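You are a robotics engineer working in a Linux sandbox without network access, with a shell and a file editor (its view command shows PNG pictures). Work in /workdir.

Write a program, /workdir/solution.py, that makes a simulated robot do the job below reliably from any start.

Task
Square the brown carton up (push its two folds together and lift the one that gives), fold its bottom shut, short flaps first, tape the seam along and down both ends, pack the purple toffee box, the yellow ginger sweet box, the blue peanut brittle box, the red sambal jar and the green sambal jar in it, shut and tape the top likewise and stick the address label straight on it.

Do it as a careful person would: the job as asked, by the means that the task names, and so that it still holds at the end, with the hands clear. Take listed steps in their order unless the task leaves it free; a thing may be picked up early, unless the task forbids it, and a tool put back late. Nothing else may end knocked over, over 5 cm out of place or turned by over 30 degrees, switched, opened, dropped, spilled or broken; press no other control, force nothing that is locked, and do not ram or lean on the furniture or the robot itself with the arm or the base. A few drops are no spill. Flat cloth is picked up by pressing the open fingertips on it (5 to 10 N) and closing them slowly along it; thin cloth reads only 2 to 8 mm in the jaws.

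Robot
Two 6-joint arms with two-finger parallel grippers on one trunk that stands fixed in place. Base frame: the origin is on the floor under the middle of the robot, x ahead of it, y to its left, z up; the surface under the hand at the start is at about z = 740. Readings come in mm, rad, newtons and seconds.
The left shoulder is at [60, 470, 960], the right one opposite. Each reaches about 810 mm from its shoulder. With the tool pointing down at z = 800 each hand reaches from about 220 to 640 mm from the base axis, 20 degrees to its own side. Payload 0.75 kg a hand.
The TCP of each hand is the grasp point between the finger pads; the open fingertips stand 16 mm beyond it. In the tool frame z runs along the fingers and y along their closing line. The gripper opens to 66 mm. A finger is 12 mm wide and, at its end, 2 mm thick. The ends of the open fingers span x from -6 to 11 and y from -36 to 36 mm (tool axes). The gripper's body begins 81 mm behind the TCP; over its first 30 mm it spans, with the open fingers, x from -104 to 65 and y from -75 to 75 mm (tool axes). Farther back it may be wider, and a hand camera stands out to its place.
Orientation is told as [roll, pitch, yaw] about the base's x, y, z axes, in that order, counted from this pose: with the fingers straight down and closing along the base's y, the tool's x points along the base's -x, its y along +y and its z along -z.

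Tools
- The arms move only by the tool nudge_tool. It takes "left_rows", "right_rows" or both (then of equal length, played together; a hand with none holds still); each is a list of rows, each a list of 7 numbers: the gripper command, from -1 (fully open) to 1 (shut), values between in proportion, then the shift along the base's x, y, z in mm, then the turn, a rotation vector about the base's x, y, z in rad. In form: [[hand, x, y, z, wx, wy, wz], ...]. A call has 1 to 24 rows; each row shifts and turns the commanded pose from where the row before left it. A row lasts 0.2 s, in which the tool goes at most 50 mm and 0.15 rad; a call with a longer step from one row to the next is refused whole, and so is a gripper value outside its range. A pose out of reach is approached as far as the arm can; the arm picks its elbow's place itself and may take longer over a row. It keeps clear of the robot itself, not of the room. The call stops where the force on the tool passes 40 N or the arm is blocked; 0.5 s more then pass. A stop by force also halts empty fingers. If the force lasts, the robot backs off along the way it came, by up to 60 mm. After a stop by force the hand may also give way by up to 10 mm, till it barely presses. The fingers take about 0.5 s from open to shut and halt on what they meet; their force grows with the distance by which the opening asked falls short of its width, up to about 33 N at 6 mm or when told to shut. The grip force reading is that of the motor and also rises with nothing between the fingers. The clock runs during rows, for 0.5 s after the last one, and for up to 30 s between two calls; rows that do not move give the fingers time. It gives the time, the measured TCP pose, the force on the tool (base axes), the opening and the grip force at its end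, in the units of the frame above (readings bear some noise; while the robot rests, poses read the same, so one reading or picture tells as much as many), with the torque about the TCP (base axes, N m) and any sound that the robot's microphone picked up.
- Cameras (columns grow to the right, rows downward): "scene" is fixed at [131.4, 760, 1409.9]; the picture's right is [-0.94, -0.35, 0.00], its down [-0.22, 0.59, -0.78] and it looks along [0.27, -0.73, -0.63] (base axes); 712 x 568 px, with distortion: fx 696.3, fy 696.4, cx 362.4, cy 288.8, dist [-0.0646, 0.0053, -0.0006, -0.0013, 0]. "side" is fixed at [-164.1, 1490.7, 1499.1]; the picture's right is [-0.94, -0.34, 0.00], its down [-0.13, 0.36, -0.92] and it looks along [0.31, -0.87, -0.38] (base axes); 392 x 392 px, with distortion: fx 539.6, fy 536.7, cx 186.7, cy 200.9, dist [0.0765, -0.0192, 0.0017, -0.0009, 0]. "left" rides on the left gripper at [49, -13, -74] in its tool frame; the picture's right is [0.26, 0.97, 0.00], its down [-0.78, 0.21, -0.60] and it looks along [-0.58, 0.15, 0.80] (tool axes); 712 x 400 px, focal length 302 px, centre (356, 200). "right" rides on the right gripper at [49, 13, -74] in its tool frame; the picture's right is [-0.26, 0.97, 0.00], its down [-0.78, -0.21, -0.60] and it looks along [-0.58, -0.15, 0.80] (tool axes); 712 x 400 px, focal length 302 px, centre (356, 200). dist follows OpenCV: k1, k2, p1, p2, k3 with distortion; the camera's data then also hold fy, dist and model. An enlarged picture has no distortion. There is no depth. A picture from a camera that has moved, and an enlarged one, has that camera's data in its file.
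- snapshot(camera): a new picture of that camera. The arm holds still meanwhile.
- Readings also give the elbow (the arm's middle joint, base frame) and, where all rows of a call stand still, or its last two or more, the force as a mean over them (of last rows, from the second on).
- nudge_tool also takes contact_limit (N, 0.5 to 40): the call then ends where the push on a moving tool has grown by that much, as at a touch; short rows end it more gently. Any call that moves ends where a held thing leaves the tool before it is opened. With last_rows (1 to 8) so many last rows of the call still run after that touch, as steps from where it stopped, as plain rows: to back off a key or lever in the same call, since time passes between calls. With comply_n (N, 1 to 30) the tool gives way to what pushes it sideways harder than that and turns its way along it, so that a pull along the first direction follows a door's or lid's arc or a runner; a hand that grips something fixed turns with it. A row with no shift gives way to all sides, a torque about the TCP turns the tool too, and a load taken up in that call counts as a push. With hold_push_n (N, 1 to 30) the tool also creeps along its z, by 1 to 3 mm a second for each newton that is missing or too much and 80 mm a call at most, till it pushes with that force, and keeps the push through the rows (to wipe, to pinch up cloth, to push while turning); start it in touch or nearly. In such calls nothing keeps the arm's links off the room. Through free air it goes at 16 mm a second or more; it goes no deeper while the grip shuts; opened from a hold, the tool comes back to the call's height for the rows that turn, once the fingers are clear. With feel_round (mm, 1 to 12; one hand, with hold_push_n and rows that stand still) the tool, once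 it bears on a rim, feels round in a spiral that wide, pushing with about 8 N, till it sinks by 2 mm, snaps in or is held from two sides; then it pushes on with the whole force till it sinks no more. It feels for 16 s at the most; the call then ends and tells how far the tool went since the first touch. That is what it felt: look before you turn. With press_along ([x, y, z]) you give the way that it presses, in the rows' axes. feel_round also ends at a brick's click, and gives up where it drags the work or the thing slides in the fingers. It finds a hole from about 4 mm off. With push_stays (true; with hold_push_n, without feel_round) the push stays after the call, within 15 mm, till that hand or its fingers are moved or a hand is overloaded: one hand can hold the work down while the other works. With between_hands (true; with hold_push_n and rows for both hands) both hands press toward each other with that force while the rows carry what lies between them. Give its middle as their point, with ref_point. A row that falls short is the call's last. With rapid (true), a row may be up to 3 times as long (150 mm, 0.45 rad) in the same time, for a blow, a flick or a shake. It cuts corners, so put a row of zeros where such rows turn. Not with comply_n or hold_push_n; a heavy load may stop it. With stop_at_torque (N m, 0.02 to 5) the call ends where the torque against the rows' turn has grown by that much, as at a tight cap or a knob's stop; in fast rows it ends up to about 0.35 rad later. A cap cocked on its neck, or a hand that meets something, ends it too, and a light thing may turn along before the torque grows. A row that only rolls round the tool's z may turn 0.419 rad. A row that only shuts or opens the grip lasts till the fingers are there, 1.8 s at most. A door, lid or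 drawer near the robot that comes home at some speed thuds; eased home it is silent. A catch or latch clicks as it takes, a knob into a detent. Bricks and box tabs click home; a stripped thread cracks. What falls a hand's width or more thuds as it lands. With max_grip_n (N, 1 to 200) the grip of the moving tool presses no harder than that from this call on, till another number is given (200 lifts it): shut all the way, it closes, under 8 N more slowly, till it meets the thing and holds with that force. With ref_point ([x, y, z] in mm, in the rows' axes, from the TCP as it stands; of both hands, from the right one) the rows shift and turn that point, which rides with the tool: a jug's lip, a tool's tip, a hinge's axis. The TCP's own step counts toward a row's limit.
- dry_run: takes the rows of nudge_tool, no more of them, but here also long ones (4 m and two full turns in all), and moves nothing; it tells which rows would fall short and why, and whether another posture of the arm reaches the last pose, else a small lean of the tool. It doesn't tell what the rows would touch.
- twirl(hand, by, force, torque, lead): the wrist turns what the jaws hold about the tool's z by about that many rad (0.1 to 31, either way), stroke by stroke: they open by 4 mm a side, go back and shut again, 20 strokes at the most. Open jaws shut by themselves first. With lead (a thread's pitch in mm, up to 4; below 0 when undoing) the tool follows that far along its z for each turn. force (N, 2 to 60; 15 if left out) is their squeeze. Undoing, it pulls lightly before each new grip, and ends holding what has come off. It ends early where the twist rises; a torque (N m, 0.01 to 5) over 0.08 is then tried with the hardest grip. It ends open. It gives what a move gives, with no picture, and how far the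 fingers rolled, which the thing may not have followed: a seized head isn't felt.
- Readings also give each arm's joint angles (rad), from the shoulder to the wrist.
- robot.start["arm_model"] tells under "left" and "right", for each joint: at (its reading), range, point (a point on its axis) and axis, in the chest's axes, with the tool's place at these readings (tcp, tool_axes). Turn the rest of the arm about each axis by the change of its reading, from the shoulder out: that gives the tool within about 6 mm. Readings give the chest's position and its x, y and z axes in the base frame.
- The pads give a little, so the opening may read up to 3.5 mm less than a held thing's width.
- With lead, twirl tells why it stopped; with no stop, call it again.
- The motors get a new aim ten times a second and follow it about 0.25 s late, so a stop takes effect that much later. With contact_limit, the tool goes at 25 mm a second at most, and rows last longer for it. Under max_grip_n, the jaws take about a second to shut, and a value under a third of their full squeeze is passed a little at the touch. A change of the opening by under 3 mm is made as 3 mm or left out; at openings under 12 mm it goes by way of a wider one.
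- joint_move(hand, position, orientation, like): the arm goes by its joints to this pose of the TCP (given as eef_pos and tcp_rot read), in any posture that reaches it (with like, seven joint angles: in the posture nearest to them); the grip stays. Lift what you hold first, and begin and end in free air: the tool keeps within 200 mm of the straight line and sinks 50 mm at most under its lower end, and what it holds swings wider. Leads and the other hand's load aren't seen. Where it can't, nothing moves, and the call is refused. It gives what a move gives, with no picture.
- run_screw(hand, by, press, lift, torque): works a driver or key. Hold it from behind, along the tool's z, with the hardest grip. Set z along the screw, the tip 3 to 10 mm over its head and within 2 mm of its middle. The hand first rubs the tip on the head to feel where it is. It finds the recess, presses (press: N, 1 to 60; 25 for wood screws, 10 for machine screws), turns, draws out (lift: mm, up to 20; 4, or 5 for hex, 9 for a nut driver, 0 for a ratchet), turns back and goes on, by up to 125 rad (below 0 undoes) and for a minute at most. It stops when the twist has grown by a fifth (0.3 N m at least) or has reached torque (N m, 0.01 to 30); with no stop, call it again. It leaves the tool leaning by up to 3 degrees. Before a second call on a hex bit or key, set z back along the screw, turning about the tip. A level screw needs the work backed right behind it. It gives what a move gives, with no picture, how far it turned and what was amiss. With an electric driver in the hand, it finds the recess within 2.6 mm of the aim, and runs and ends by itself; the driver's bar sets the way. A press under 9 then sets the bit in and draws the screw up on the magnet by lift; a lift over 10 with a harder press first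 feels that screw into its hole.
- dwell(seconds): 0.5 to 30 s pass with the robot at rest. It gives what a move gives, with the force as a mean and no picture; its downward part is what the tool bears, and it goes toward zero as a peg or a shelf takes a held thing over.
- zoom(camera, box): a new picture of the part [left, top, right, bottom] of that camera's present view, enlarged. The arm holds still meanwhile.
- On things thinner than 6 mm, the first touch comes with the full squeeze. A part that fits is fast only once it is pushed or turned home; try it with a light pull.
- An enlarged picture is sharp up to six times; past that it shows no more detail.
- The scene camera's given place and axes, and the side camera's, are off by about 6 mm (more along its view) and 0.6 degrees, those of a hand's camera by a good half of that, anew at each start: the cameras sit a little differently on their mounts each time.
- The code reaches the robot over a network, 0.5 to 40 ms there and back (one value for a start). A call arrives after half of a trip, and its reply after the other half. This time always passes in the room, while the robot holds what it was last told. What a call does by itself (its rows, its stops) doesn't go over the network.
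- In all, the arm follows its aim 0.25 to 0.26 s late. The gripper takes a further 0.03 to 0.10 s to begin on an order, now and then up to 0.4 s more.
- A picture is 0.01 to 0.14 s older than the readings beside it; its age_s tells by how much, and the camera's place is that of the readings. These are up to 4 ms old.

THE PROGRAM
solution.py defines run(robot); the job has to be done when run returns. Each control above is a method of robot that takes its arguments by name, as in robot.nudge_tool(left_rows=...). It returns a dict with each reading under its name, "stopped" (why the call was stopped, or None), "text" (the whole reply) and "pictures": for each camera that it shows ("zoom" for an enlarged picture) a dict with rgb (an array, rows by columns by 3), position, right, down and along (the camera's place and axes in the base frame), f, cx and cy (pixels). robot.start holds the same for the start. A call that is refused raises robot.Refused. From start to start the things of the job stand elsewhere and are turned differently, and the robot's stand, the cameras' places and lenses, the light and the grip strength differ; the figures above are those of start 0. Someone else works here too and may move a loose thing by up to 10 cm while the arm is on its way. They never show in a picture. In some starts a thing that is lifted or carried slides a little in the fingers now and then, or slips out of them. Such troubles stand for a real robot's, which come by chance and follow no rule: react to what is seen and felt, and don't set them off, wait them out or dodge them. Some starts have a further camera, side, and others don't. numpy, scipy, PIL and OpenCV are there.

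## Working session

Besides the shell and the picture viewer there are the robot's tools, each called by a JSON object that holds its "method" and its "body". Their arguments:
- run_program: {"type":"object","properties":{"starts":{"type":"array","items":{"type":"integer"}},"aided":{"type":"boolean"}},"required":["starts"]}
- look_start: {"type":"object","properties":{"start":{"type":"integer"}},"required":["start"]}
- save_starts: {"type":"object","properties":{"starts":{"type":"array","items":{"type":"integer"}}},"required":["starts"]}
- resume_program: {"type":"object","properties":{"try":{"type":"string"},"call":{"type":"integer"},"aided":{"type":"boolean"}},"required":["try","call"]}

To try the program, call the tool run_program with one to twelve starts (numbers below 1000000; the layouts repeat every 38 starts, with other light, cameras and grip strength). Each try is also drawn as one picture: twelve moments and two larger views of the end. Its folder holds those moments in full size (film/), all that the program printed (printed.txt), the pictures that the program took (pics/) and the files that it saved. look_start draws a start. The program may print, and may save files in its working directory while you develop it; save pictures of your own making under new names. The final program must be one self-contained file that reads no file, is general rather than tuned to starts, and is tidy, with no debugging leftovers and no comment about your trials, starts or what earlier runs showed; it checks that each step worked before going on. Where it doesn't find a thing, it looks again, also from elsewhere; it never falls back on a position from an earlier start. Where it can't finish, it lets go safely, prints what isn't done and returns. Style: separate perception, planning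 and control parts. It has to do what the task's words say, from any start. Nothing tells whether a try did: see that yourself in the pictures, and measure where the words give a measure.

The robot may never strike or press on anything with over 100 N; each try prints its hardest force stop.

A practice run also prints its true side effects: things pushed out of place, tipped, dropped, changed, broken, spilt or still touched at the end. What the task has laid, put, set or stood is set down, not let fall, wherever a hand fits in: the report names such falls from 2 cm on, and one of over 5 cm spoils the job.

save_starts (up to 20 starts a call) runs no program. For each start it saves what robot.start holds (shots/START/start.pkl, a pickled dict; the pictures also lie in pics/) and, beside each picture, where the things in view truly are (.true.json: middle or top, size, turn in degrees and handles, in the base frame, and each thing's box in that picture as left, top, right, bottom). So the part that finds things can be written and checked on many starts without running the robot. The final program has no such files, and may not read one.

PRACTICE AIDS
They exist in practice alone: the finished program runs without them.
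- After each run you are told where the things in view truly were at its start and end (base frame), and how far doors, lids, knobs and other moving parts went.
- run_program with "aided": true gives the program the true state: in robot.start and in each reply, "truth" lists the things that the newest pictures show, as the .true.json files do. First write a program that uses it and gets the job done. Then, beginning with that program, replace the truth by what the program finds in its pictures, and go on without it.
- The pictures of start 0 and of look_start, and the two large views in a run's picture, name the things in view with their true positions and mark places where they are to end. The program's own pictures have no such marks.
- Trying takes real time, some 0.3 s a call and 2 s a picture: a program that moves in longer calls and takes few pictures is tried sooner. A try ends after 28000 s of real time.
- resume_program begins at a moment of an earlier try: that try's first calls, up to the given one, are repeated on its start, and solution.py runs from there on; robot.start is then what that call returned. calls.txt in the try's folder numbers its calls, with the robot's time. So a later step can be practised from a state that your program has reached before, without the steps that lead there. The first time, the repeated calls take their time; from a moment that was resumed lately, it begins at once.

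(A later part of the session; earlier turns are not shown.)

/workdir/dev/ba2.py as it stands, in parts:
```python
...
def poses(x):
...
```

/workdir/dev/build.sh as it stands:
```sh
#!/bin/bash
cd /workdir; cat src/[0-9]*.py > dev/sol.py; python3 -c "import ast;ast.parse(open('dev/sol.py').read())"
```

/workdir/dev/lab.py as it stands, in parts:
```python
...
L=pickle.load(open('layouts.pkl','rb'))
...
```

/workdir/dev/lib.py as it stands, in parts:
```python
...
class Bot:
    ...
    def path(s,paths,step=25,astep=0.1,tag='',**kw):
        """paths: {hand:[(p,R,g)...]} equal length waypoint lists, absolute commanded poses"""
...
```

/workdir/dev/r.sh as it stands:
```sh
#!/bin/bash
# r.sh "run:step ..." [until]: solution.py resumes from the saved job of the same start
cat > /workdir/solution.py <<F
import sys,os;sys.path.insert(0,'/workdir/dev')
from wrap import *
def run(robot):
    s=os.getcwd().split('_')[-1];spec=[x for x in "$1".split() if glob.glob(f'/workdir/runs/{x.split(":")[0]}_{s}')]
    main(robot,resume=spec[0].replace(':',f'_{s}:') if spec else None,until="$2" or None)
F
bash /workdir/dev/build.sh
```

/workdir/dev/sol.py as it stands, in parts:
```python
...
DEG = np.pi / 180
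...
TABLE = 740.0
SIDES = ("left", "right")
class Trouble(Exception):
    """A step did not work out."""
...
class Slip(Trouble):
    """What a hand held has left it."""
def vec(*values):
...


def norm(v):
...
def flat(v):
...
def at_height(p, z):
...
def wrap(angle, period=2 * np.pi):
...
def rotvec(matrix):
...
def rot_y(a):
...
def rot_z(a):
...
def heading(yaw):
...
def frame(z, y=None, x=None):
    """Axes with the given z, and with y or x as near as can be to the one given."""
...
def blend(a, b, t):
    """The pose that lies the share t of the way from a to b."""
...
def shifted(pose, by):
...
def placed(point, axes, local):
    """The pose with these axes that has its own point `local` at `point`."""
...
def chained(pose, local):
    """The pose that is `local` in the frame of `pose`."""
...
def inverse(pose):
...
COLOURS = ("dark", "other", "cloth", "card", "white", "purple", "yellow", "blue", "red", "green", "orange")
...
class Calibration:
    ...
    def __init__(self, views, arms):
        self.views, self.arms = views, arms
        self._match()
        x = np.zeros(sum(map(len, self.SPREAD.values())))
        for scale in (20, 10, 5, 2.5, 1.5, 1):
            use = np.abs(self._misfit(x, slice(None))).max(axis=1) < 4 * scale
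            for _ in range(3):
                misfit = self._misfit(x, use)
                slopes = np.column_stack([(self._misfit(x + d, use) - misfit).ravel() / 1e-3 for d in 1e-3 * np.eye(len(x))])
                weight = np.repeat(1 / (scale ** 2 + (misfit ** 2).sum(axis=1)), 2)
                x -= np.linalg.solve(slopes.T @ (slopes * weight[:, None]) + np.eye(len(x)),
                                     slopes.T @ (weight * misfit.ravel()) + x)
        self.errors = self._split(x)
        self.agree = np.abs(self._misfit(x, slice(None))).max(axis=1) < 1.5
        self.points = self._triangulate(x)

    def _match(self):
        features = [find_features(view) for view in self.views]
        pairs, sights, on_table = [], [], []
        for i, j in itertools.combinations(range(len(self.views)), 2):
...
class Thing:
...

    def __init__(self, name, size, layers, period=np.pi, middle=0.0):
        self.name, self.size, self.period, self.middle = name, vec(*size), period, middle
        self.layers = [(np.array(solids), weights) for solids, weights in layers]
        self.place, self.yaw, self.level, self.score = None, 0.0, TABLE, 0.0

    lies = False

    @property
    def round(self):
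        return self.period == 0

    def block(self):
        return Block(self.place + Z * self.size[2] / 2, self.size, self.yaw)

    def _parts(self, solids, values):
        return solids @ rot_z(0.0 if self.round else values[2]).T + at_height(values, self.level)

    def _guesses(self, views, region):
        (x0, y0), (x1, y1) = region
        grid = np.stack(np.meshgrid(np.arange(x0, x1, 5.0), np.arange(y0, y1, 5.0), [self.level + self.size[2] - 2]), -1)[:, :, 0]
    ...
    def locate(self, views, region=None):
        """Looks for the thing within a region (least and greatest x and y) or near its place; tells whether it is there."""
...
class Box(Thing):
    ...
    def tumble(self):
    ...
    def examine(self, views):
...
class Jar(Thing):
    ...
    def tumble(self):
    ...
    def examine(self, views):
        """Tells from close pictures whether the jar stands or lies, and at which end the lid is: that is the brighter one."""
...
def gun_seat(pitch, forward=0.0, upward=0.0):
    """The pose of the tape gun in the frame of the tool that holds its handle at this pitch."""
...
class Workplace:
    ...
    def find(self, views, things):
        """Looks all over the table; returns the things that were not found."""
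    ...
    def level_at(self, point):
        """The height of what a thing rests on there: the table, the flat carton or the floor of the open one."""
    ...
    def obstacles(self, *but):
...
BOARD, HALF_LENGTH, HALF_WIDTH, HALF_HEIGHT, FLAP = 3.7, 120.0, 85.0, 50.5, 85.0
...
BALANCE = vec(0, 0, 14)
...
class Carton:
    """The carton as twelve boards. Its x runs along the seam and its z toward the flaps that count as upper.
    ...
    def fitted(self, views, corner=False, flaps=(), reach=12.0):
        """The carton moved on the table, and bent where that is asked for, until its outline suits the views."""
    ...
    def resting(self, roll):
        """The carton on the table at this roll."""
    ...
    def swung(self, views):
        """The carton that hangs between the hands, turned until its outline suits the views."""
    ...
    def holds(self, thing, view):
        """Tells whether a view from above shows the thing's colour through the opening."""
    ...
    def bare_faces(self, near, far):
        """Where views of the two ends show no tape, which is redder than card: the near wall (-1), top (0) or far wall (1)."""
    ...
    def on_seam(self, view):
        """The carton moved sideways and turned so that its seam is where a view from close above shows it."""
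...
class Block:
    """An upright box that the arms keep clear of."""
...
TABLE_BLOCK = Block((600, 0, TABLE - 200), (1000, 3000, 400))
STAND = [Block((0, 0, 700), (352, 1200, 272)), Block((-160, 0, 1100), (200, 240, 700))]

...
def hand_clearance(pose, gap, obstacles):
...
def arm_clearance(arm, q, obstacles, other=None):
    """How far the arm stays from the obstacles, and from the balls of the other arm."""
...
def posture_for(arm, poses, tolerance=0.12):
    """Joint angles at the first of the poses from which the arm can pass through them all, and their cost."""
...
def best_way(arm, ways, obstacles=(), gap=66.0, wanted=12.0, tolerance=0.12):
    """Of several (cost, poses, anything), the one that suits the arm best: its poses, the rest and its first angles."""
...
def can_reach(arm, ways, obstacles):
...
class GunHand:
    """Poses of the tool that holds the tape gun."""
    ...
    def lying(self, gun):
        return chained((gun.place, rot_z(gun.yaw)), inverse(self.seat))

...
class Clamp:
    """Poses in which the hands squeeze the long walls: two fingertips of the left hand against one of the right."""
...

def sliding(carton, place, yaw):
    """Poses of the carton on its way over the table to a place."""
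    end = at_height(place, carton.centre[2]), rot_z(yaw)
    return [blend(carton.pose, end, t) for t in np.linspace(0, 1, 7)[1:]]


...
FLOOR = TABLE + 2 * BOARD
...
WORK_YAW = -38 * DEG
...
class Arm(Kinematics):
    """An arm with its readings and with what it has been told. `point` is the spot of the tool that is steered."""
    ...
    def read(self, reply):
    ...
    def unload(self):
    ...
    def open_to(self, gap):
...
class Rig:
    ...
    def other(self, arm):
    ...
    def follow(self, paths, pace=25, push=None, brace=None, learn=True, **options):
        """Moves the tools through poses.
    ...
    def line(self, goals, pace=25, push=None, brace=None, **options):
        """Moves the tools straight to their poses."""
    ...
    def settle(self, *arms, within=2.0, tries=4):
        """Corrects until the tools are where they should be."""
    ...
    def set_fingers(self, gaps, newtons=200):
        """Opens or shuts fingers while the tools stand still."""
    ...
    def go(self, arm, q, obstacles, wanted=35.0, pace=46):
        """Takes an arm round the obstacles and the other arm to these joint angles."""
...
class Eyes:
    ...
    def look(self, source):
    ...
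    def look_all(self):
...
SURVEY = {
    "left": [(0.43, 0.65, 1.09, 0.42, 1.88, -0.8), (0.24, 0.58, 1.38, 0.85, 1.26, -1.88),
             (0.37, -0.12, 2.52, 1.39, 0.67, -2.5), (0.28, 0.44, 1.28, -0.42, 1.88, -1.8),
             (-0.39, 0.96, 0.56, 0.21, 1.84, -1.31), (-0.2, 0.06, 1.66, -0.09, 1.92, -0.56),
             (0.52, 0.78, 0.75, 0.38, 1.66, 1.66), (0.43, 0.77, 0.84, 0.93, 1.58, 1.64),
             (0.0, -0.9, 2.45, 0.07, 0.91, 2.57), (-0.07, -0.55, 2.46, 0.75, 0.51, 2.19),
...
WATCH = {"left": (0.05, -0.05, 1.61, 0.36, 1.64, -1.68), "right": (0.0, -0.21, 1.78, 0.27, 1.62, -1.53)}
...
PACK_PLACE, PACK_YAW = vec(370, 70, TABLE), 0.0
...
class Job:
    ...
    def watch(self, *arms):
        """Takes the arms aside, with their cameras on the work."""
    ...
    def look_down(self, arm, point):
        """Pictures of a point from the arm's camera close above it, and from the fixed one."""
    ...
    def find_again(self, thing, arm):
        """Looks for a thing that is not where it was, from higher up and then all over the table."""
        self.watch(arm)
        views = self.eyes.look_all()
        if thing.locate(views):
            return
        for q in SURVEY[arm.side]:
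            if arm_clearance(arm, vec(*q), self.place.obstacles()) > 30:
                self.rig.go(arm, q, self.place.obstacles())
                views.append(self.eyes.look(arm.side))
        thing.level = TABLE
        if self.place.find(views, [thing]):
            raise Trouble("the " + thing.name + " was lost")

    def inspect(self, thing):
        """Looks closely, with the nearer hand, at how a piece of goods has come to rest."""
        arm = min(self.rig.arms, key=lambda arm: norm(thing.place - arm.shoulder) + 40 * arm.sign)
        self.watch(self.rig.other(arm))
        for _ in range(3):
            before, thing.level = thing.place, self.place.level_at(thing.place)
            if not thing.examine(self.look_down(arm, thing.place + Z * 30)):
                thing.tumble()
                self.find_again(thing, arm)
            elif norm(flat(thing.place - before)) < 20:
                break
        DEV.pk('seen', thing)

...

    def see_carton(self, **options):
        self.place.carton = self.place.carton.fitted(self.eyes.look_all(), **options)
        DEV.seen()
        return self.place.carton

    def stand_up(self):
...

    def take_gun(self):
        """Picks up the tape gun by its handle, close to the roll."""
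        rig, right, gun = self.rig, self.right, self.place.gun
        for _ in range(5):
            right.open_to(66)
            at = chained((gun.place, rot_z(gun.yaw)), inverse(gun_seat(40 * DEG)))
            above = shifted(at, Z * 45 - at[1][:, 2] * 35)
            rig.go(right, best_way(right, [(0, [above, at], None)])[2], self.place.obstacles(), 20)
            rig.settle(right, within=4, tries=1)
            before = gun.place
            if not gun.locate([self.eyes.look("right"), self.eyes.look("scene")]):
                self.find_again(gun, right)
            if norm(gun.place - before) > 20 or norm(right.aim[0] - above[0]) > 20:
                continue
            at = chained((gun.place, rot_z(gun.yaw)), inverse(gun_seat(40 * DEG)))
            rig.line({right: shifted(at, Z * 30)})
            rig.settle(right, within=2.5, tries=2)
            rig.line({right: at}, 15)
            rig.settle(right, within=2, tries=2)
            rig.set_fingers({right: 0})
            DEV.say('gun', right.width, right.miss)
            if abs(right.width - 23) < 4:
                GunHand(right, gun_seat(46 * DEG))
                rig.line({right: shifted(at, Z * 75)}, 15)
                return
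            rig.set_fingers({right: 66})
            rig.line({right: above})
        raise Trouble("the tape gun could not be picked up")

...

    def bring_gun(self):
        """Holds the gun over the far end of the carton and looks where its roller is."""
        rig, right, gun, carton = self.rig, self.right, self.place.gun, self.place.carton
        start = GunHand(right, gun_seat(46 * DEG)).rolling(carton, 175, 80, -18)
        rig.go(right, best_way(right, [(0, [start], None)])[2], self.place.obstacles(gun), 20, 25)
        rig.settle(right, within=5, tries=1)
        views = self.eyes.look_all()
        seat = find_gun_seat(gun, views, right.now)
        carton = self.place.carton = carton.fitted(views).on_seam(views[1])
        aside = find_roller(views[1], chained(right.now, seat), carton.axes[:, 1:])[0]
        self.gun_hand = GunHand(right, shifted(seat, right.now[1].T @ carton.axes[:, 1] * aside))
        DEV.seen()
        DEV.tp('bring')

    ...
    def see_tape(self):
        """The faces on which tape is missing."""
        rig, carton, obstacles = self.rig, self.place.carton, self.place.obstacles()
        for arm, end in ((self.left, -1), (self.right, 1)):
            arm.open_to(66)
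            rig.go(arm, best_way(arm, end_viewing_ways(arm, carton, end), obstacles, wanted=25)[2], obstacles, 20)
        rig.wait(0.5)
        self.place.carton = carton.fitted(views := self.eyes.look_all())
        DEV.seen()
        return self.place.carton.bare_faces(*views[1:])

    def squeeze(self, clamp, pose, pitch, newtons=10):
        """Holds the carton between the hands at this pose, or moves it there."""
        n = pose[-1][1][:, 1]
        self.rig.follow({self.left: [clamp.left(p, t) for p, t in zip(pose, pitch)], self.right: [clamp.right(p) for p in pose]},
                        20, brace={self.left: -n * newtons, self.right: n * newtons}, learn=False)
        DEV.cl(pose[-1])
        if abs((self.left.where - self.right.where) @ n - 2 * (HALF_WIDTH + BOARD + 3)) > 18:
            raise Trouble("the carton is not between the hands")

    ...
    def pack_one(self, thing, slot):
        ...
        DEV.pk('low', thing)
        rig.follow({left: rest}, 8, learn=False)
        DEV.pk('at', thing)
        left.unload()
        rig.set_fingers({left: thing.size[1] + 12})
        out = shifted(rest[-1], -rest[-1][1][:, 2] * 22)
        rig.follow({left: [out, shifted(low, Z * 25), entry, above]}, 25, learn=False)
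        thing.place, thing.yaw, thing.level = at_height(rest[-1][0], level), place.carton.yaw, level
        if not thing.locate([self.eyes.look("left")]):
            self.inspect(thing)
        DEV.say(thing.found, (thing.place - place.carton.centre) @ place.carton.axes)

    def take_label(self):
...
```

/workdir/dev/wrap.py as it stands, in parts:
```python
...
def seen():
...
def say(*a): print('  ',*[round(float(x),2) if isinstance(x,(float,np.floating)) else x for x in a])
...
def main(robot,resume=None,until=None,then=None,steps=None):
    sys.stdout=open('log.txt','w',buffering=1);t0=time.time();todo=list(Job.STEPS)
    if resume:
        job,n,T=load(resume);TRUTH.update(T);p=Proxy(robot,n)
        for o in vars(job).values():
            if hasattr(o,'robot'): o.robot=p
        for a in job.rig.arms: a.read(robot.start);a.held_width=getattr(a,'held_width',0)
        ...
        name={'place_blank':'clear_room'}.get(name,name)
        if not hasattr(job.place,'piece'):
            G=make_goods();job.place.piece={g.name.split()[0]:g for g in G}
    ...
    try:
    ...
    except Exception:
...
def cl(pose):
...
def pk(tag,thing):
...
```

```bash
cd /workdir/dev; cat > ed.py <<'E'
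import glob
def _f(f): return f if '/' in f else glob.glob(f'/workdir/src/{f}*.py')[0]
def sub(f,a,b,n=1):
    f=_f(f);s=open(f).read()
    if a not in s: return print('!! NOT FOUND',f,a[:70])
    open(f,'w').write(s.replace(a,b) if n==0 else s.replace(a,b,n))
def between(f,a,b,new):
    """replace from the start of a up to the start of b (b None or not in the file: the end)"""
    f=_f(f);s=open(f).read()
    if a not in s: open('/tmp/lost.txt','w').write(new);return print('!! NOT FOUND (text in /tmp/lost.txt)',f,a[:70])
    i=s.index(a);k=s.find(b,i+1) if b else -1
    if b and k<0: print('!! end not found, replaced to the end of',f)
    open(f,'w').write(s[:i]+new+(s[k:] if k>=0 else ''))
E
python3 - <<'E'
from ed import *
between('52','    def see_carton(',None,'''    def see_carton(self, guesses=None, views=None, **options):
        """Fits the carton, or the best of several guesses at how it rests, to new pictures."""
        views = views or self.eyes.look_all()
        for more in ({}, {"reach": 45}):
            best = max((guess.fitted(views, **{**options, **more}) for guess in guesses or [self.place.carton]), key=lambda c: c.score)
            if best.score > 0:
                self.place.carton = best
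                DEV.seen()
                return best
        raise Trouble("the carton was not seen where it should be")
''')
sub('56','carton = self.place.carton = carton.fitted(views).on_seam(views[1])','carton = self.place.carton = self.see_carton(views=views).on_seam(views[1])')
sub('56','''        self.place.carton = carton.fitted(views := self.eyes.look_all())
        DEV.seen()
        return self.place.carton.bare_faces(*views[1:])''','''        views = self.eyes.look_all()
        return self.see_carton(views=views).bare_faces(*views[1:])''')
between('32','def sliding(','FLOOR =','''def level_pose(point, across, roll=0.0):
    """A frame at the point whose y is `across`, with its far end turned up by the roll."""
    return point, frame(Z, y=across) @ rot_y(-roll)


def rolling_pitch(roll):
    """How far the left hand leans while it rolls the carton, so that it keeps off the table."""
    return np.interp(roll, (0, 2.2, np.pi), (28, 5, -18))


def way_to_rest(carton, roll):
    """The carton's rest, upright if can be, that the hands reach from their present roll; and their roll there."""
    for rest in np.array((0, 180, 90, -90)) * DEG:
        end = np.pi / 2 + wrap(roll + rest - carton.roll - np.pi / 2)
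        if -22 * DEG < end < 202 * DEG and (rest or abs(end - np.pi / 2) > 38 * DEG):
            return carton.resting(rest), end


''')
between('58','    def squeeze(',None,'''    def squeeze(self, clamp, poses, pitches, newtons):
        """Moves the carton through poses while the hands press against it."""
        n = poses[-1][1][:, 1]
        self.rig.follow({self.left: [clamp.left(pose, pitch) for pose, pitch in zip(poses, pitches)],
                         self.right: [clamp.right(pose) for pose in poses]},
                        20, brace={self.left: -n * newtons, self.right: n * newtons}, learn=False)
        DEV.cl(poses[-1])
        if abs((self.left.where - self.right.where) @ n - 2 * (HALF_WIDTH + BOARD + 3)) > 18:
            raise Slip("the carton is not between the hands")

    def take_carton(self, clamp, pose, pitch):
        rig, left, right = self.rig, self.left, self.right
        left.open_to(66)
        right.open_to(0)
        for arm, before in ((left, clamp.left(pose, pitch, 25)), (right, clamp.right(pose, 25))):
            rig.go(arm, best_way(arm, [(0, [before], None)])[2], self.place.obstacles(), 15)
        rig.settle(left, right, within=3.5, tries=2)
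        rig.follow({left: [clamp.left(pose, pitch)], right: [clamp.right(pose)]}, 10, learn=False)
        self.squeeze(clamp, [pose], [pitch], 10)

    def leave_carton(self, across):
        self.rig.follow({arm: [shifted(arm.aim, -across * arm.sign * away) for away in (2, 25)] for arm in self.rig.arms}, 10, learn=False)

    def slide_carton(self, point, yaw, newtons):
        """Slides the carton over the table between the hands until it is seen at its place."""
        for more in (0, 4, 7, 9):
            carton = self.place.carton
            start = level_pose(carton.centre, carton.axes[:, 1])
            end = at_height(point, carton.centre[2]), rot_z(yaw)
            if norm(start[0] - end[0]) < 20 and norm(rotvec(end[1] @ start[1].T)) < 6 * DEG:
                return
            clamp, way = Clamp(-45, 14 if carton.centre[2] < TABLE + 80 else -14), [blend(start, end, t / 6) for t in range(1, 7)]
            try:
                self.take_carton(clamp, start, 42)
                for part in (way[:3], way[3:]):
                    self.squeeze(clamp, part, [42] * 3, newtons + more)
                    carton.centre, carton.axes = chained(part[-1], chained(inverse(start), carton.pose))
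                    start = part[-1]
            except Slip:
                pass
            self.leave_carton(start[1][:, 1])
            self.watch()
            self.see_carton(reach=20)
        raise Trouble("the carton could not be slid to its place")

    def roll_carton(self):
        """Lifts the carton about its centre of weight and turns it toward upright; looks how it hangs before it sets it down."""
        carton, clamp = self.place.carton, Clamp(0, 0)
        grip, across, high = carton.at(*BALANCE), carton.axes[:, 1], PACK_PLACE + Z * 192
        roll = 0.0 if carton.axes[2, 2] < -0.5 else np.pi / 2
        end = roll - carton.roll if roll else np.pi

        def move(points, rolls):
            self.squeeze(clamp, [level_pose(p, across, r) for p, r in zip(points, rolls)], rolling_pitch(rolls), 17)

        self.take_carton(clamp, level_pose(grip, across, roll), rolling_pitch(roll))
        move([at_height(grip, high[2])], [roll])
        across = heading(PACK_YAW + np.pi / 2)
        for rolls in np.split(np.linspace(roll, end, 13)[1:], 4):
            move([high] * 3, rolls)
        carton.centre, carton.axes = placed(high, rot_z(PACK_YAW), BALANCE)
        hanging = carton.swung(self.eyes.look_all())
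        DEV.say('hangs', hanging.roll / DEG, hanging.share, hanging.at(*BALANCE) - high)
        if hanging.score <= 0:
            raise Slip("the carton is not between the hands")
        self.place.carton, last = way_to_rest(hanging, end)
        rolls = np.linspace(end, last, int(abs(last - end) / 0.25) + 2)
        move([high] * len(rolls), rolls)
        low = high + Z * (self.place.carton.at(*BALANCE) - hanging.at(*BALANCE))
        move([low + Z * 20], [last])
        move([low + Z * 8, low - Z * 3], [last] * 2)

    def turn_over(self):
        """Turns the carton onto its taped bottom."""
        self.slide_carton(PACK_PLACE, PACK_YAW, 11)
        carton = self.place.carton
        carton.axes, carton.corner = carton.axes @ rot_y(np.pi), np.pi - carton.corner
        carton.upper, carton.lower = carton.lower, carton.upper
        for _ in range(4):
            try:
                self.roll_carton()
            except Slip:
                pass
            self.leave_carton(carton.axes[:, 1])
            self.watch()
            carton = self.see_carton([self.place.carton.resting(k * np.pi / 2) for k in range(4)], reach=20)
            if carton.axes[2, 2] > 0.9:
                return self.slide_carton(PACK_PLACE, PACK_YAW, 11)
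        raise Trouble("the carton could not be turned over")

    def bring_back(self):
        """Slides the packed carton to where the hands can shut and tape it."""
        self.watch()
        self.see_carton()
        self.slide_carton(self.work, WORK_YAW, 15)
''')
between('50','        for _ in range(3):\n            before, thing.level','        DEV.pk(\'seen\'','''        for _ in range(3):
            before, thing.level = thing.place, self.place.level_at(thing.place)
            if thing.level != FLOOR and thing.examine(self.look_down(arm, thing.place + Z * 30)):
                if norm(flat(thing.place - before)) < 20:
                    break
            elif carton and carton.holds(thing, self.look_down(arm, carton.centre + Z * 60)[0]):
                thing.place = at_height(carton.centre, FLOOR)
                break
            else:
                thing.level = TABLE
                thing.tumble()
                self.find_again(thing, arm)
''')
sub('50','''        self.watch(self.rig.other(arm))
        for _ in range(3):
            before, thing.level''','''        carton = self.place.carton
        self.watch(self.rig.other(arm))
        for _ in range(3):
            before, thing.level''')
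sub('60','''        if not thing.locate([self.eyes.look("left")]):
            self.inspect(thing)
        DEV.say(thing.found, (thing.place - place.carton.centre) @ place.carton.axes)
''','''        if not place.carton.holds(thing, self.eyes.look("left")):
            self.inspect(thing)
''')
sub('30','Block((-160, 0, 1100), (200, 240, 700))]','Block((-160, 0, 1100), (200, 240, 700)),\n         Block((60, 470, 865), (204, 120, 100)), Block((60, -470, 865), (204, 120, 100))]')
between('56','    def take_gun(self):','    def bring_gun(','''    def grip_gun(self, seat):
        """Shuts the fingers on the tape gun's handle, so that it has this seat; returns the tool's pose, or None if it missed."""
        rig, right, gun = self.rig, self.right, self.place.gun
        right.open_to(66)
        at, before = chained(gun.pose, inverse(seat)), gun.place
        rig.go(right, best_way(right, [(0, [shifted(at, Z * 75), at], None)])[2], self.place.obstacles(), 20)
        rig.settle(right, within=4, tries=1)
        if not gun.locate([self.eyes.look("right"), self.eyes.look("scene")]):
            return self.find_again(gun, right)
        if norm(gun.place - before) > 12:
            return None
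        at = chained(gun.pose, inverse(seat))
        rig.line({right: shifted(at, Z * 30)})
        rig.settle(right, within=2.5, tries=2)
        rig.line({right: at}, 15)
        rig.settle(right, within=2, tries=2)
        rig.set_fingers({right: 0})
        DEV.say('gun', right.width, right.miss)
        if abs(right.width - 23) < 4:
            return at
        self.let_gun_go(at)

    def let_gun_go(self, at):
        self.rig.set_fingers({self.right: 66})
        self.rig.line({self.right: shifted(at, Z * 75)})

    def take_gun(self):
        """Picks up the tape gun. Where it lies too near the robot's stand for that, the upright hand first shifts it a little."""
        rig, right, gun = self.rig, self.right, self.place.gun
        for _ in range(6):
            room = hand_clearance(chained(gun.pose, inverse(gun_seat(40 * DEG))), 66, STAND)
            at = self.grip_gun(gun_seat(40 * DEG) if room > 8 else chained((0 * Z, rot_z(np.pi)), gun_seat(0.0, 8)))
            if at and room > 8:
                GunHand(right, gun_seat(46 * DEG))
                return rig.line({right: shifted(at, Z * 75)}, 15)
            if at:
                shift = X * (16 - room)
                rig.follow({right: [shifted(at, Z * 4), shifted(at, shift + Z * 4), shifted(at, shift)]}, 6)
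                rig.settle(right, within=3, tries=2)
                gun.place = gun.place + shift
                self.let_gun_go(shifted(at, shift))
        raise Trouble("the tape gun could not be picked up")

    def put_gun_back(self):
        rig, right, gun = self.rig, self.right, self.place.gun
        at = self.gun_hand.lying(gun)
        rig.go(right, best_way(right, [(0, [shifted(at, Z * 65), at], None)])[2], self.place.obstacles(gun), 20, 25)
        rig.line({right: shifted(at, Z * 25)}, 20)
        rig.settle(right, within=4, tries=1)
        rig.line({right: shifted(at, -Z * 3)}, 8)
        right.unload()
        rig.follow({right: [at]})
        self.let_gun_go(at)

''')
sub('22','''    def block(self):''','''    @property
    def pose(self):
        return self.place, rot_z(self.yaw)

    def block(self):''')
sub('32','chained((gun.place, rot_z(gun.yaw)), inverse(self.seat))','chained(gun.pose, inverse(self.seat))')
sub('./wrap.py',"        if not hasattr(job.place,'piece'):","        for g in getattr(job.place,'piece',{}).values(): g.colour=COLOURS.index(g.name.split()[0])\n        if not hasattr(job.place,'piece'):")
E
bash build.sh; python3 - <<'E'
from lab import *
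import sol;sol.DEV=sys.modules['wrap']
a=Arm('right');a.q=vec(*WATCH['right']);a.width=66
for k in range(38):
    g=L[k].get('red tape gun')
    if not g: print(k,'?');continue
    pose=at_height(g['centre'],TABLE),rot_z(g['yaw']*DEG);at=chained(pose,inverse(gun_seat(40*DEG)));room=hand_clearance(at,66,STAND);o=''
    if room<8:
        u=chained(pose,inverse(chained((0*Z,rot_z(np.pi)),gun_seat(0.,8))));o=can_reach(a,[(0,[shifted(u,Z*75),u],None)],STAND);at=shifted(at,X*(16-room))
    q,c=posture_for(a,[shifted(at,Z*75),at])
    if room<20 or c>.3: print(k,g['centre'],g['yaw'],round(room),o,round(hand_clearance(shifted(at,Z*75),66,STAND)),round(c,2),(q/DEG).round())
for s in SIDES:
    a=Arm(s);a.width=66;print([round(arm_clearance(a,vec(*q),STAND)) for q in SURVEY[s]+[WATCH[s]]])
c=Carton(vec(370,70,876),rot_y(np.pi),np.pi/2);c.lower[:]=np.pi/2
for r in (0,90,180,-90): k=c.resting(r*DEG);print(k.roll/DEG,k.centre,k.at(*BALANCE))
E
cd ..; bash dev/r.sh "109:tape 109:pack 109:survey 109:shut_bottom"; cat > solution.py <<'E'
import sys,os;sys.path.insert(0,'/workdir/dev')
from wrap import *
def run(robot):
    main(robot)
E
```

```text
0 ?
1 ?
2 ?
3 ?
4 ?
5 ?
6 ?
7 ?
8 ?
9 ?
10 ?
11 ?
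12 ?
13 [367.0, -561.0, 769.0] -12.0 -22 True 30 0.22 [-23.  -1. 155. 153.  15.  19.]
14 ?
15 ?
16 ?
17 ?
18 ?
19 ?
20 ?
21 ?
22 ?
23 ?
25 ?
26 ?
27 ?
28 ?
29 ?
30 ?
31 ?
33 ?
34 ?
35 ?
36 ?
37 ?
[96, 104, 102, 118, 60, 143, 81, 82, 112, 113, 148, 122, 146]
[140, 147, 42, 93, 144, 59, 129, 96, 91, 65, 122, 131, 148]
0.0 [370.   70.  794.2] [370.   70.  808.2]
90.0 [384.   70.  863.7] [370.   70.  863.7]
180.0 [370.   70.  875.5] [370.   70.  861.5]
-90.0 [356.   70.  863.7] [370.   70.  863.7]
```

```bash
cd /workdir; ls; ls src dev; wc -l src/*; cat solution.py; cat dev/r.sh; cat dev/s.sh
```

```text
dev
pics
runs
shots
solution.py
src
start0
dev:
__pycache__
a.sh
ba.py
ba2.py
ba3.py
build.sh
c.sh
cat.py
dry.py
ed.py
fitf.py
fitk.py
gun.py
l.sh
lab.py
last.py
last.sh
lay.py
layouts.pkl
lib.py
m0.png
m1.png
m2.png
m3.png
m_056_start29.pkl
m_056_start3.pkl
mask.png
mksurvey.py
mkwatch.py
mkwatch2.py
mont.py
p_056_start29.pkl
p_056_start3.pkl
pv.py
r.sh
rect.py
s.sh
scan_flip.py
scan_place.py
scan_tape.py
sol.py
src_before_model
steps.py
survey.pkl
sv0.pkl
sv12.pkl
sv13.pkl
sv26.pkl
sv3.pkl
sv36.pkl
sv5.pkl
sv9.pkl
svall.pkl
t1.py
t10.py
t11.py
t12.py
t13.py
t14.py
t15.py
t2.py
t3.py
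t4.py
t5.py
t6.py
t7.py
t8.py
t9.py
tab.py
v.png
v2.png
wrap.py

src:
10_geometry.py
20_perception.py
22_models.py
24_carton.py
30_planning.py
32_hands.py
40_control.py
44_taping.py
50_job.py
52_square.py
54_flaps.py
56_tape.py
58_move.py
60_pack.py
62_label.py
90_steps.py
   208 src/10_geometry.py
   199 src/20_perception.py
   315 src/22_models.py
   160 src/24_carton.py
   229 src/30_planning.py
   191 src/32_hands.py
   289 src/40_control.py
    92 src/44_taping.py
   250 src/50_job.py
    93 src/52_square.py
   125 src/54_flaps.py
    94 src/56_tape.py
    96 src/58_move.py
    45 src/60_pack.py
    62 src/62_label.py
    19 src/90_steps.py
  2467 total
import sys,os;sys.path.insert(0,'/workdir/dev')
from wrap import *
def run(robot):
    main(robot)
#!/bin/bash
# r.sh "run:step ..." [until]: solution.py resumes from the saved job of the same start
cat > /workdir/solution.py <<F
import sys,os;sys.path.insert(0,'/workdir/dev')
from wrap import *
def run(robot):
    s=os.getcwd().split('_')[-1];spec=[x for x in "$1".split() if glob.glob(f'/workdir/runs/{x.split(":")[0]}_{s}')]
    main(robot,resume=spec[0].replace(':',f'_{s}:') if spec else None,until="$2" or None)
F
bash /workdir/dev/build.sh
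#!/bin/bash
# s.sh RUN: one short summary per start
for d in /workdir/runs/$1_start*; do echo "--- $(basename $d): $(grep -E '^== ' $d/log.txt | awk '{printf "%s:%s ",$2,($3=="call"?$4:$3)}') $(grep -E '^== ' $d/log.txt | grep -o 'real [0-9]*' | tail -1)"; grep -E "^(FAIL|  SLIP|  seen|  \[[0-9]+\] +(stop|left|right))" $d/log.txt | sed 's/(the readings.*//; s/; the commanded.*//; s/out of reach, approached as far as the arm can//' | cut -c1-${2:-230} | tail -${3:-8}; done
```

```bash
cd /workdir; cat dev/wrap.py; cat src/90_steps*; cat src/56_tape*
```

```text
"""development wrapper: counts calls, keeps the truth, pickles the job after each step"""
import sys,pickle,time,traceback,glob
import sol
from sol import *
np.set_printoptions(precision=1,suppress=True,linewidth=170)
TRUTH={};FRESH=set()
class Proxy:
    def __init__(s,r,n=0): s._r=r;s.n=n;s.start=r.start;s.Refused=r.Refused;s.t=r.start.get('time',0);s.note(r.start)
    def note(s,o):
        if 'truth' in o:
            FRESH.clear()
            for t in o['truth']: TRUTH[t['name']]=t;FRESH.add(t['name'])
        s.t=o.get('time',s.t);return o
    def __getattr__(s,k):
        f=getattr(s._r,k)
        def g(**kw):
            s.n+=1;o=s.note(f(**kw))
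            ex=[l for l in o['text'].split('\n') if 'reach' in l or 'short' in l or l.startswith('heard') and 'rip' not in l]
            if o.get('stopped') or ex: print(f'  [{s.n}]',o.get('stopped') or '',' / '.join(ex)[:200])
            return o
        return g
REC=[]
_take=Rig.take
def take(self,reply):
    _take(self,reply)
    for a in self.arms:
        if a.sent is not None: REC.append((a.side,a.sent.copy(),a.q.copy(),a.force.copy(),np.array(reply[a.side+'_wrist_torque'])))
        if a.sent is not None and not reply.get('stopped'):
            lag=norm(a.read_pose(a.sent)[0]-a.read_pose(a.q)[0])
            if lag>72 and not getattr(a,"idle",0): print(f'  LAG {a.side} {lag:.0f}')
Rig.take=take
def save(job,name):
    pickle.dump(REC,open('rec.pkl','wb'))
    r=job.rig.robot;held=[o for o in vars(job).values() if getattr(o,'robot',None) is r]
    for o in held: o.robot=None
    pickle.dump((job,r.n,TRUTH),open(f'st_{name}.pkl','wb'))
    for o in held: o.robot=r
def load(spec):
    run,name=spec.split(':');return pickle.load(open(glob.glob(f'/workdir/runs/{run}*/st_{name}.pkl')[0],'rb'))
def tcarton():
    T=TRUTH;c=T.get('brown carton')
    if not c: return ''
    g=lambda n:(f"{T['brown carton '+n]['now']:.0f}" if 'brown carton '+n in T else '?')+('' if 'brown carton '+n in FRESH else '~')
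    return f"T{[int(x) for x in c['centre']]} {c['yaw']:.0f}/{c['tilt']} w{g('left wall')},{g('right wall')} B "+' '.join(g(a+' bottom flap') for a in ('left','right','front','back'))+' T '+' '.join(g(a+' top flap') for a in ('left','right','front','back'))
def tthings(job):
    o=''
    for t in job.place.goods+[job.place.blank]:
        n=t.name if 'flat' not in t.name else 'brown carton';T=TRUTH.get(n)
        if T: o+=f" {n[:4]}{t.place[:2].round()}{(t.place-vec(*T['centre'])-(heading(T['yaw']*DEG)*85 if 'brown' in n else 0))[:2].round()}{'' if n in FRESH else '~'}"
    return o.replace('.','')
def wall():
    w=[(TRUTH[n]['now'] if 'back' not in n else 180-TRUTH[n]['now']) for n in ('brown carton left wall','brown carton right wall','brown carton back wall') if n in FRESH]
    return w[0] if w else -1
def peek():
    sol.JOB.rig.robot.snapshot(camera='scene')
def sq(tag,val,miss):
    j=sol.JOB;I=lambda v:np.round(v).astype(int)
    if tag in 'lawe': peek()
    c=TRUTH['brown carton'];print(tag,val,'R',I(j.right.where),miss,I(j.right.force),'L',I(j.left.where),I(j.left.force),f"th{wall():.0f} t{c['tilt']}",I(c['centre']),c['yaw'])
def mcarton(c=None):
    c=c or sol.JOB.place.carton;I=lambda v:np.round(v).astype(int)
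    return f'M{I(c.centre)} yaw{c.yaw/DEG:.0f} cor{c.corner/DEG:.0f} up{I(c.upper/DEG)} lo{I(c.lower/DEG)} sh{getattr(c,"share",0):.2f}'
def seen():
    print('  ',mcarton(),'|',tcarton())
def local(arm):
    c=sol.JOB.place.carton;I=lambda v:np.round(v).astype(int);return f"{arm.side[0].upper()}{I((arm.where-c.centre)@c.axes)}m{I(arm.miss@c.axes)}F{I(arm.force@c.axes)}"
def fl(tag):
    j=sol.JOB;peek();print(' ',tag,local(j.left),local(j.right),tcarton())
def say(*a): print('  ',*[round(float(x),2) if isinstance(x,(float,np.floating)) else x for x in a])
def true_frame():
    c=TRUTH['brown carton'];m=sol.JOB.place.carton;yaw=m.yaw+wrap(c['yaw']*DEG-m.yaw,np.pi);R=rot_z(yaw);p=vec(*c['centre'])
    return p+R[:,1]*85*np.sign((m.centre-p)@R[:,1]),R
def tp(tag):
    j=sol.JOB;peek();r=j.right;o=''
    if 'red tape gun' in FRESH:
        g=TRUTH['red tape gun'];C=vec(*g['centre']);G=r.now[1]@j.gun_hand.seat[1]
        G=rot(cross(G@unit([93.6,17,0]),unit(C-vec(*g['handles'][0]))))@G;p,R=true_frame()
        o=f"true{np.round((C+G@vec(141,-50,0)-p)@R).astype(int)} ax{np.round(G[:,2]@R/DEG).astype(int)[[0,2]]} t{np.arctan2(G[:,0]@R[:,0],-G[2,0])/DEG:.0f}"
    t=tcarton().split(' T ')[0]
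    print(' ',np.round(tag).astype(int) if isinstance(tag,tuple) else tag,local(r).split('F')[0],'f',r.felt@j.place.carton.axes,o,f'w{r.width:.0f}',t.split(' w')[0],news())
HEARD=[0]
def news():
    h=sol.JOB.rig.heard;o=h[HEARD[0]:];HEARD[0]=len(h);return o.replace('heard:','')
def snap(*c):
    for x in c: sol.JOB.rig.robot.snapshot(camera=x)
def main(robot,resume=None,until=None,then=None,steps=None):
    sys.stdout=open('log.txt','w',buffering=1);t0=time.time();todo=list(Job.STEPS)
    if resume:
        job,n,T=load(resume);TRUTH.update(T);p=Proxy(robot,n)
        for o in vars(job).values():
            if hasattr(o,'robot'): o.robot=p
        for a in job.rig.arms: a.read(robot.start);a.held_width=getattr(a,'held_width',0)
        name=resume.split(':')[1]
        if not hasattr(job,'work'): job.work=WORK_PLACES[0]
        name={'place_blank':'clear_room'}.get(name,name)
        for g in getattr(job.place,'piece',{}).values(): g.colour=COLOURS.index(g.name.split()[0])
        if not hasattr(job.place,'piece'):
            G=make_goods();job.place.piece={g.name.split()[0]:g for g in G}
            for o in job.place.goods: g=job.place.piece[o.name.split()[0]];g.place,g.yaw,g.level=o.place,o.yaw,o.level
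            job.place.goods=[job.place.piece[o.name.split()[0]] for o in job.place.goods]
        if job.place.label.place[0]>850: job.place.label.place=at_height(T['address label']['centre'],TABLE)
        if name in todo: todo=todo[todo.index(name)+1:]
    else: p=Proxy(robot);job=Job(p)
    if steps is not None: todo=steps
    sol.DEV=sys.modules[__name__];sol.JOB=job
    try:
        for name in todo:
            getattr(job,name)();save(job,name);print(f'== {name} call {p.n} sim {p.t:.0f} real {time.time()-t0:.0f}',tcarton())
            if name==until: break
        if then: then(job);save(job,'then');print('== then',p.n)
    except Exception:
        import traceback as tb;e=sys.exc_info();print('FAIL',repr(e[1])[:160],'@',' > '.join(f'{f.name}:{f.lineno}' for f in tb.extract_tb(e[2])[1:]));save(job,'fail');print('== fail',p.n)
        for c in ('scene',): p.snapshot(camera=c);print(tcarton())
def zoom(half=150):
    j=sol.JOB;v=j.eyes.look('scene');px,d=v.project(j.place.carton.centre);h=half*v.focal[0]/d
    j.rig.robot.zoom(camera='scene',box=[int(x) for x in np.clip((px[0]-h*1.2,px[1]-h,px[0]+h*1.2,px[1]+h),0,(711,567,711,567))])
def cl(pose):
    j=sol.JOB;peek();T=TRUTH;I=lambda v:np.round(v).astype(int)
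    f=[T[n] for n in FRESH if 'back' in n and 'flap' in n or 'front' in n and 'flap' in n];w=[T[n] for n in FRESH if 'wall' in n]
    if not f or not w or 'brown carton' not in FRESH: return print('  ?')
    s=vec(*f[0]['axis']);s*=np.sign(s@pose[1][:,0]);z=vec(*w[0]['axis']);z*=np.sign(z@pose[1][:,2]);R=frame(z,x=s);c=vec(*T['brown carton']['centre'])+R[:,1]*86.8
    p,A=j.left.now;tips=[(p+A@vec(2.5,k*34,16)-c)@R for k in (-1,1)]
    print('  err',I(c-pose[0]),'rot',I(rotvec(R@pose[1].T)@pose[1]/DEG),'L',I(tips[0]),I(tips[1]),'R',I((j.right.where-c)@R),'F',I(j.left.force),I(j.right.force))
def pk(tag,thing):
    j=sol.JOB;snap('left' if tag=='out' else 'scene');T=TRUTH[thing.name];c=j.place.carton
    if tag in('slip','seen'): return print('  SLIP' if tag=='slip' else '  seen',thing.name,j.left.where if tag=='slip' else (thing.place,thing.size,round(thing.yaw/DEG)),T['centre'],T['yaw'],T['tilt'],thing.name in FRESH)
    I=lambda v:np.round(v).astype(int)
    print(' ',thing.name[:4],tag,local(j.left),f'w{j.left.width:.0f}',I((vec(*T['centre'])-c.centre)@c.axes),T['yaw'],T['tilt'],'' if thing.name in FRESH else '~',tcarton().split(' w')[0])

def zoomat(p,half=110,src='scene'):
    j=sol.JOB;v=j.eyes.look(src);px,d=v.project(p);h=half*v.focal[0]/d
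    j.rig.robot.zoom(camera=src,box=[int(x) for x in np.clip((px[0]-h*1.2,px[1]-h,px[0]+h*1.2,px[1]+h),0,(711,567,711,567))])
def lb(tag):
    j=sol.JOB;r=j.right;I=lambda v:np.round(v).astype(int);zoomat(r.where+r.now[1][:,2]*30 if tag!='end' else j.place.carton.centre+Z*50);T=TRUTH['address label']
    print(' ',tag,'R',I(r.where),I(r.miss),I(r.force),f'w{r.width:.1f}',I(T['centre']),T['yaw'],T['tilt'],T['foot_top_z'],'' if 'address label' in FRESH else '~',I(TRUTH['label feeder']['centre']),news())
def wallzoom(k=-1):
    c=sol.JOB.place.carton;zoomat(c.at(110*k,0,35),70)

    def tape(self):
        """Tapes the seam that is up, and goes over it again while some of it is seen to be bare."""
        bare = [-1, 0, 1]
        for attempt in range(3):
            if attempt:
                self.anchor()
            self.take_gun()
            self.lay_tape(bare)
            self.put_gun_back()
            bare = self.see_tape()
            if not bare:
                return
        raise Trouble("the tape does not cover the seam and both ends")

    def tape_top(self):
        self.tape()

    STEPS = ("survey", "clear_room", "square_up", "stand_up", "shut_bottom", "tape", "turn_over", "pack", "bring_back", "shut_top", "tape_top", "take_label", "stick_label")

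    def grip_gun(self, seat):
        """Shuts the fingers on the tape gun's handle, so that it has this seat; returns the tool's pose, or None if it missed."""
        rig, right, gun = self.rig, self.right, self.place.gun
        right.open_to(66)
        at, before = chained(gun.pose, inverse(seat)), gun.place
        rig.go(right, best_way(right, [(0, [shifted(at, Z * 75), at], None)])[2], self.place.obstacles(), 20)
        rig.settle(right, within=4, tries=1)
        if not gun.locate([self.eyes.look("right"), self.eyes.look("scene")]):
            return self.find_again(gun, right)
        if norm(gun.place - before) > 12:
            return None
        at = chained(gun.pose, inverse(seat))
        rig.line({right: shifted(at, Z * 30)})
        rig.settle(right, within=2.5, tries=2)
        rig.line({right: at}, 15)
        rig.settle(right, within=2, tries=2)
        rig.set_fingers({right: 0})
        DEV.say('gun', right.width, right.miss)
        if abs(right.width - 23) < 4:
            return at
        self.let_gun_go(at)

    def let_gun_go(self, at):
        self.rig.set_fingers({self.right: 66})
        self.rig.line({self.right: shifted(at, Z * 75)})

    def take_gun(self):
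        """Picks up the tape gun. Where it lies too near the robot's stand for that, the upright hand first shifts it a little."""
        rig, right, gun = self.rig, self.right, self.place.gun
        for _ in range(6):
            room = hand_clearance(chained(gun.pose, inverse(gun_seat(40 * DEG))), 66, STAND)
            at = self.grip_gun(gun_seat(40 * DEG) if room > 8 else chained((0 * Z, rot_z(np.pi)), gun_seat(0.0, 8)))
            if at and room > 8:
                GunHand(right, gun_seat(46 * DEG))
                return rig.line({right: shifted(at, Z * 75)}, 15)
            if at:
                shift = X * (16 - room)
                rig.follow({right: [shifted(at, Z * 4), shifted(at, shift + Z * 4), shifted(at, shift)]}, 6)
                rig.settle(right, within=3, tries=2)
                gun.place = gun.place + shift
                self.let_gun_go(shifted(at, shift))
        raise Trouble("the tape gun could not be picked up")

    def put_gun_back(self):
        rig, right, gun = self.rig, self.right, self.place.gun
        at = self.gun_hand.lying(gun)
        rig.go(right, best_way(right, [(0, [shifted(at, Z * 65), at], None)])[2], self.place.obstacles(gun), 20, 25)
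        rig.line({right: shifted(at, Z * 25)}, 20)
        rig.settle(right, within=4, tries=1)
        rig.line({right: shifted(at, -Z * 3)}, 8)
        right.unload()
        rig.follow({right: [at]})
        self.let_gun_go(at)

    def bring_gun(self):
        """Holds the gun over the far end of the carton and looks where its roller is."""
        rig, right, gun, carton = self.rig, self.right, self.place.gun, self.place.carton
        start = GunHand(right, gun_seat(46 * DEG)).rolling(carton, 175, 80, -18)
        rig.go(right, best_way(right, [(0, [start], None)])[2], self.place.obstacles(gun), 20, 25)
        rig.settle(right, within=5, tries=1)
        views = self.eyes.look_all()
        seat = find_gun_seat(gun, views, right.now)
        carton = self.place.carton = self.see_carton(views=views).on_seam(views[1])
        aside = find_roller(views[1], chained(right.now, seat), carton.axes[:, 1:])[0]
        self.gun_hand = GunHand(right, shifted(seat, right.now[1].T @ carton.axes[:, 1] * aside))
        DEV.seen()
        DEV.tp('bring')

    def anchor(self):
        rig, left = self.rig, self.left
        left.open_to(0)
        rig.go(left, best_way(left, [(0, [shifted(anchor_pose(self.place.carton), Z * 30)], None)])[2], self.place.obstacles(), 15)
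        press_beside_seam(rig, self.place.carton)

    def lay_tape(self, bare):
        for _ in range(3):
            self.bring_gun()
            taping = Taping(self.rig, self.place.carton, self.gun_hand, bare)
            try:
                return taping.run()
            except Astray:
                taping.lift()
        raise Trouble("the tape gun does not stay on the carton")

    def see_tape(self):
        """The faces on which tape is missing."""
        rig, carton, obstacles = self.rig, self.place.carton, self.place.obstacles()
        for arm, end in ((self.left, -1), (self.right, 1)):
            arm.open_to(66)
            rig.go(arm, best_way(arm, end_viewing_ways(arm, carton, end), obstacles, wanted=25)[2], obstacles, 20)
        rig.wait(0.5)
        views = self.eyes.look_all()
        return self.see_carton(views=views).bare_faces(*views[1:])
```

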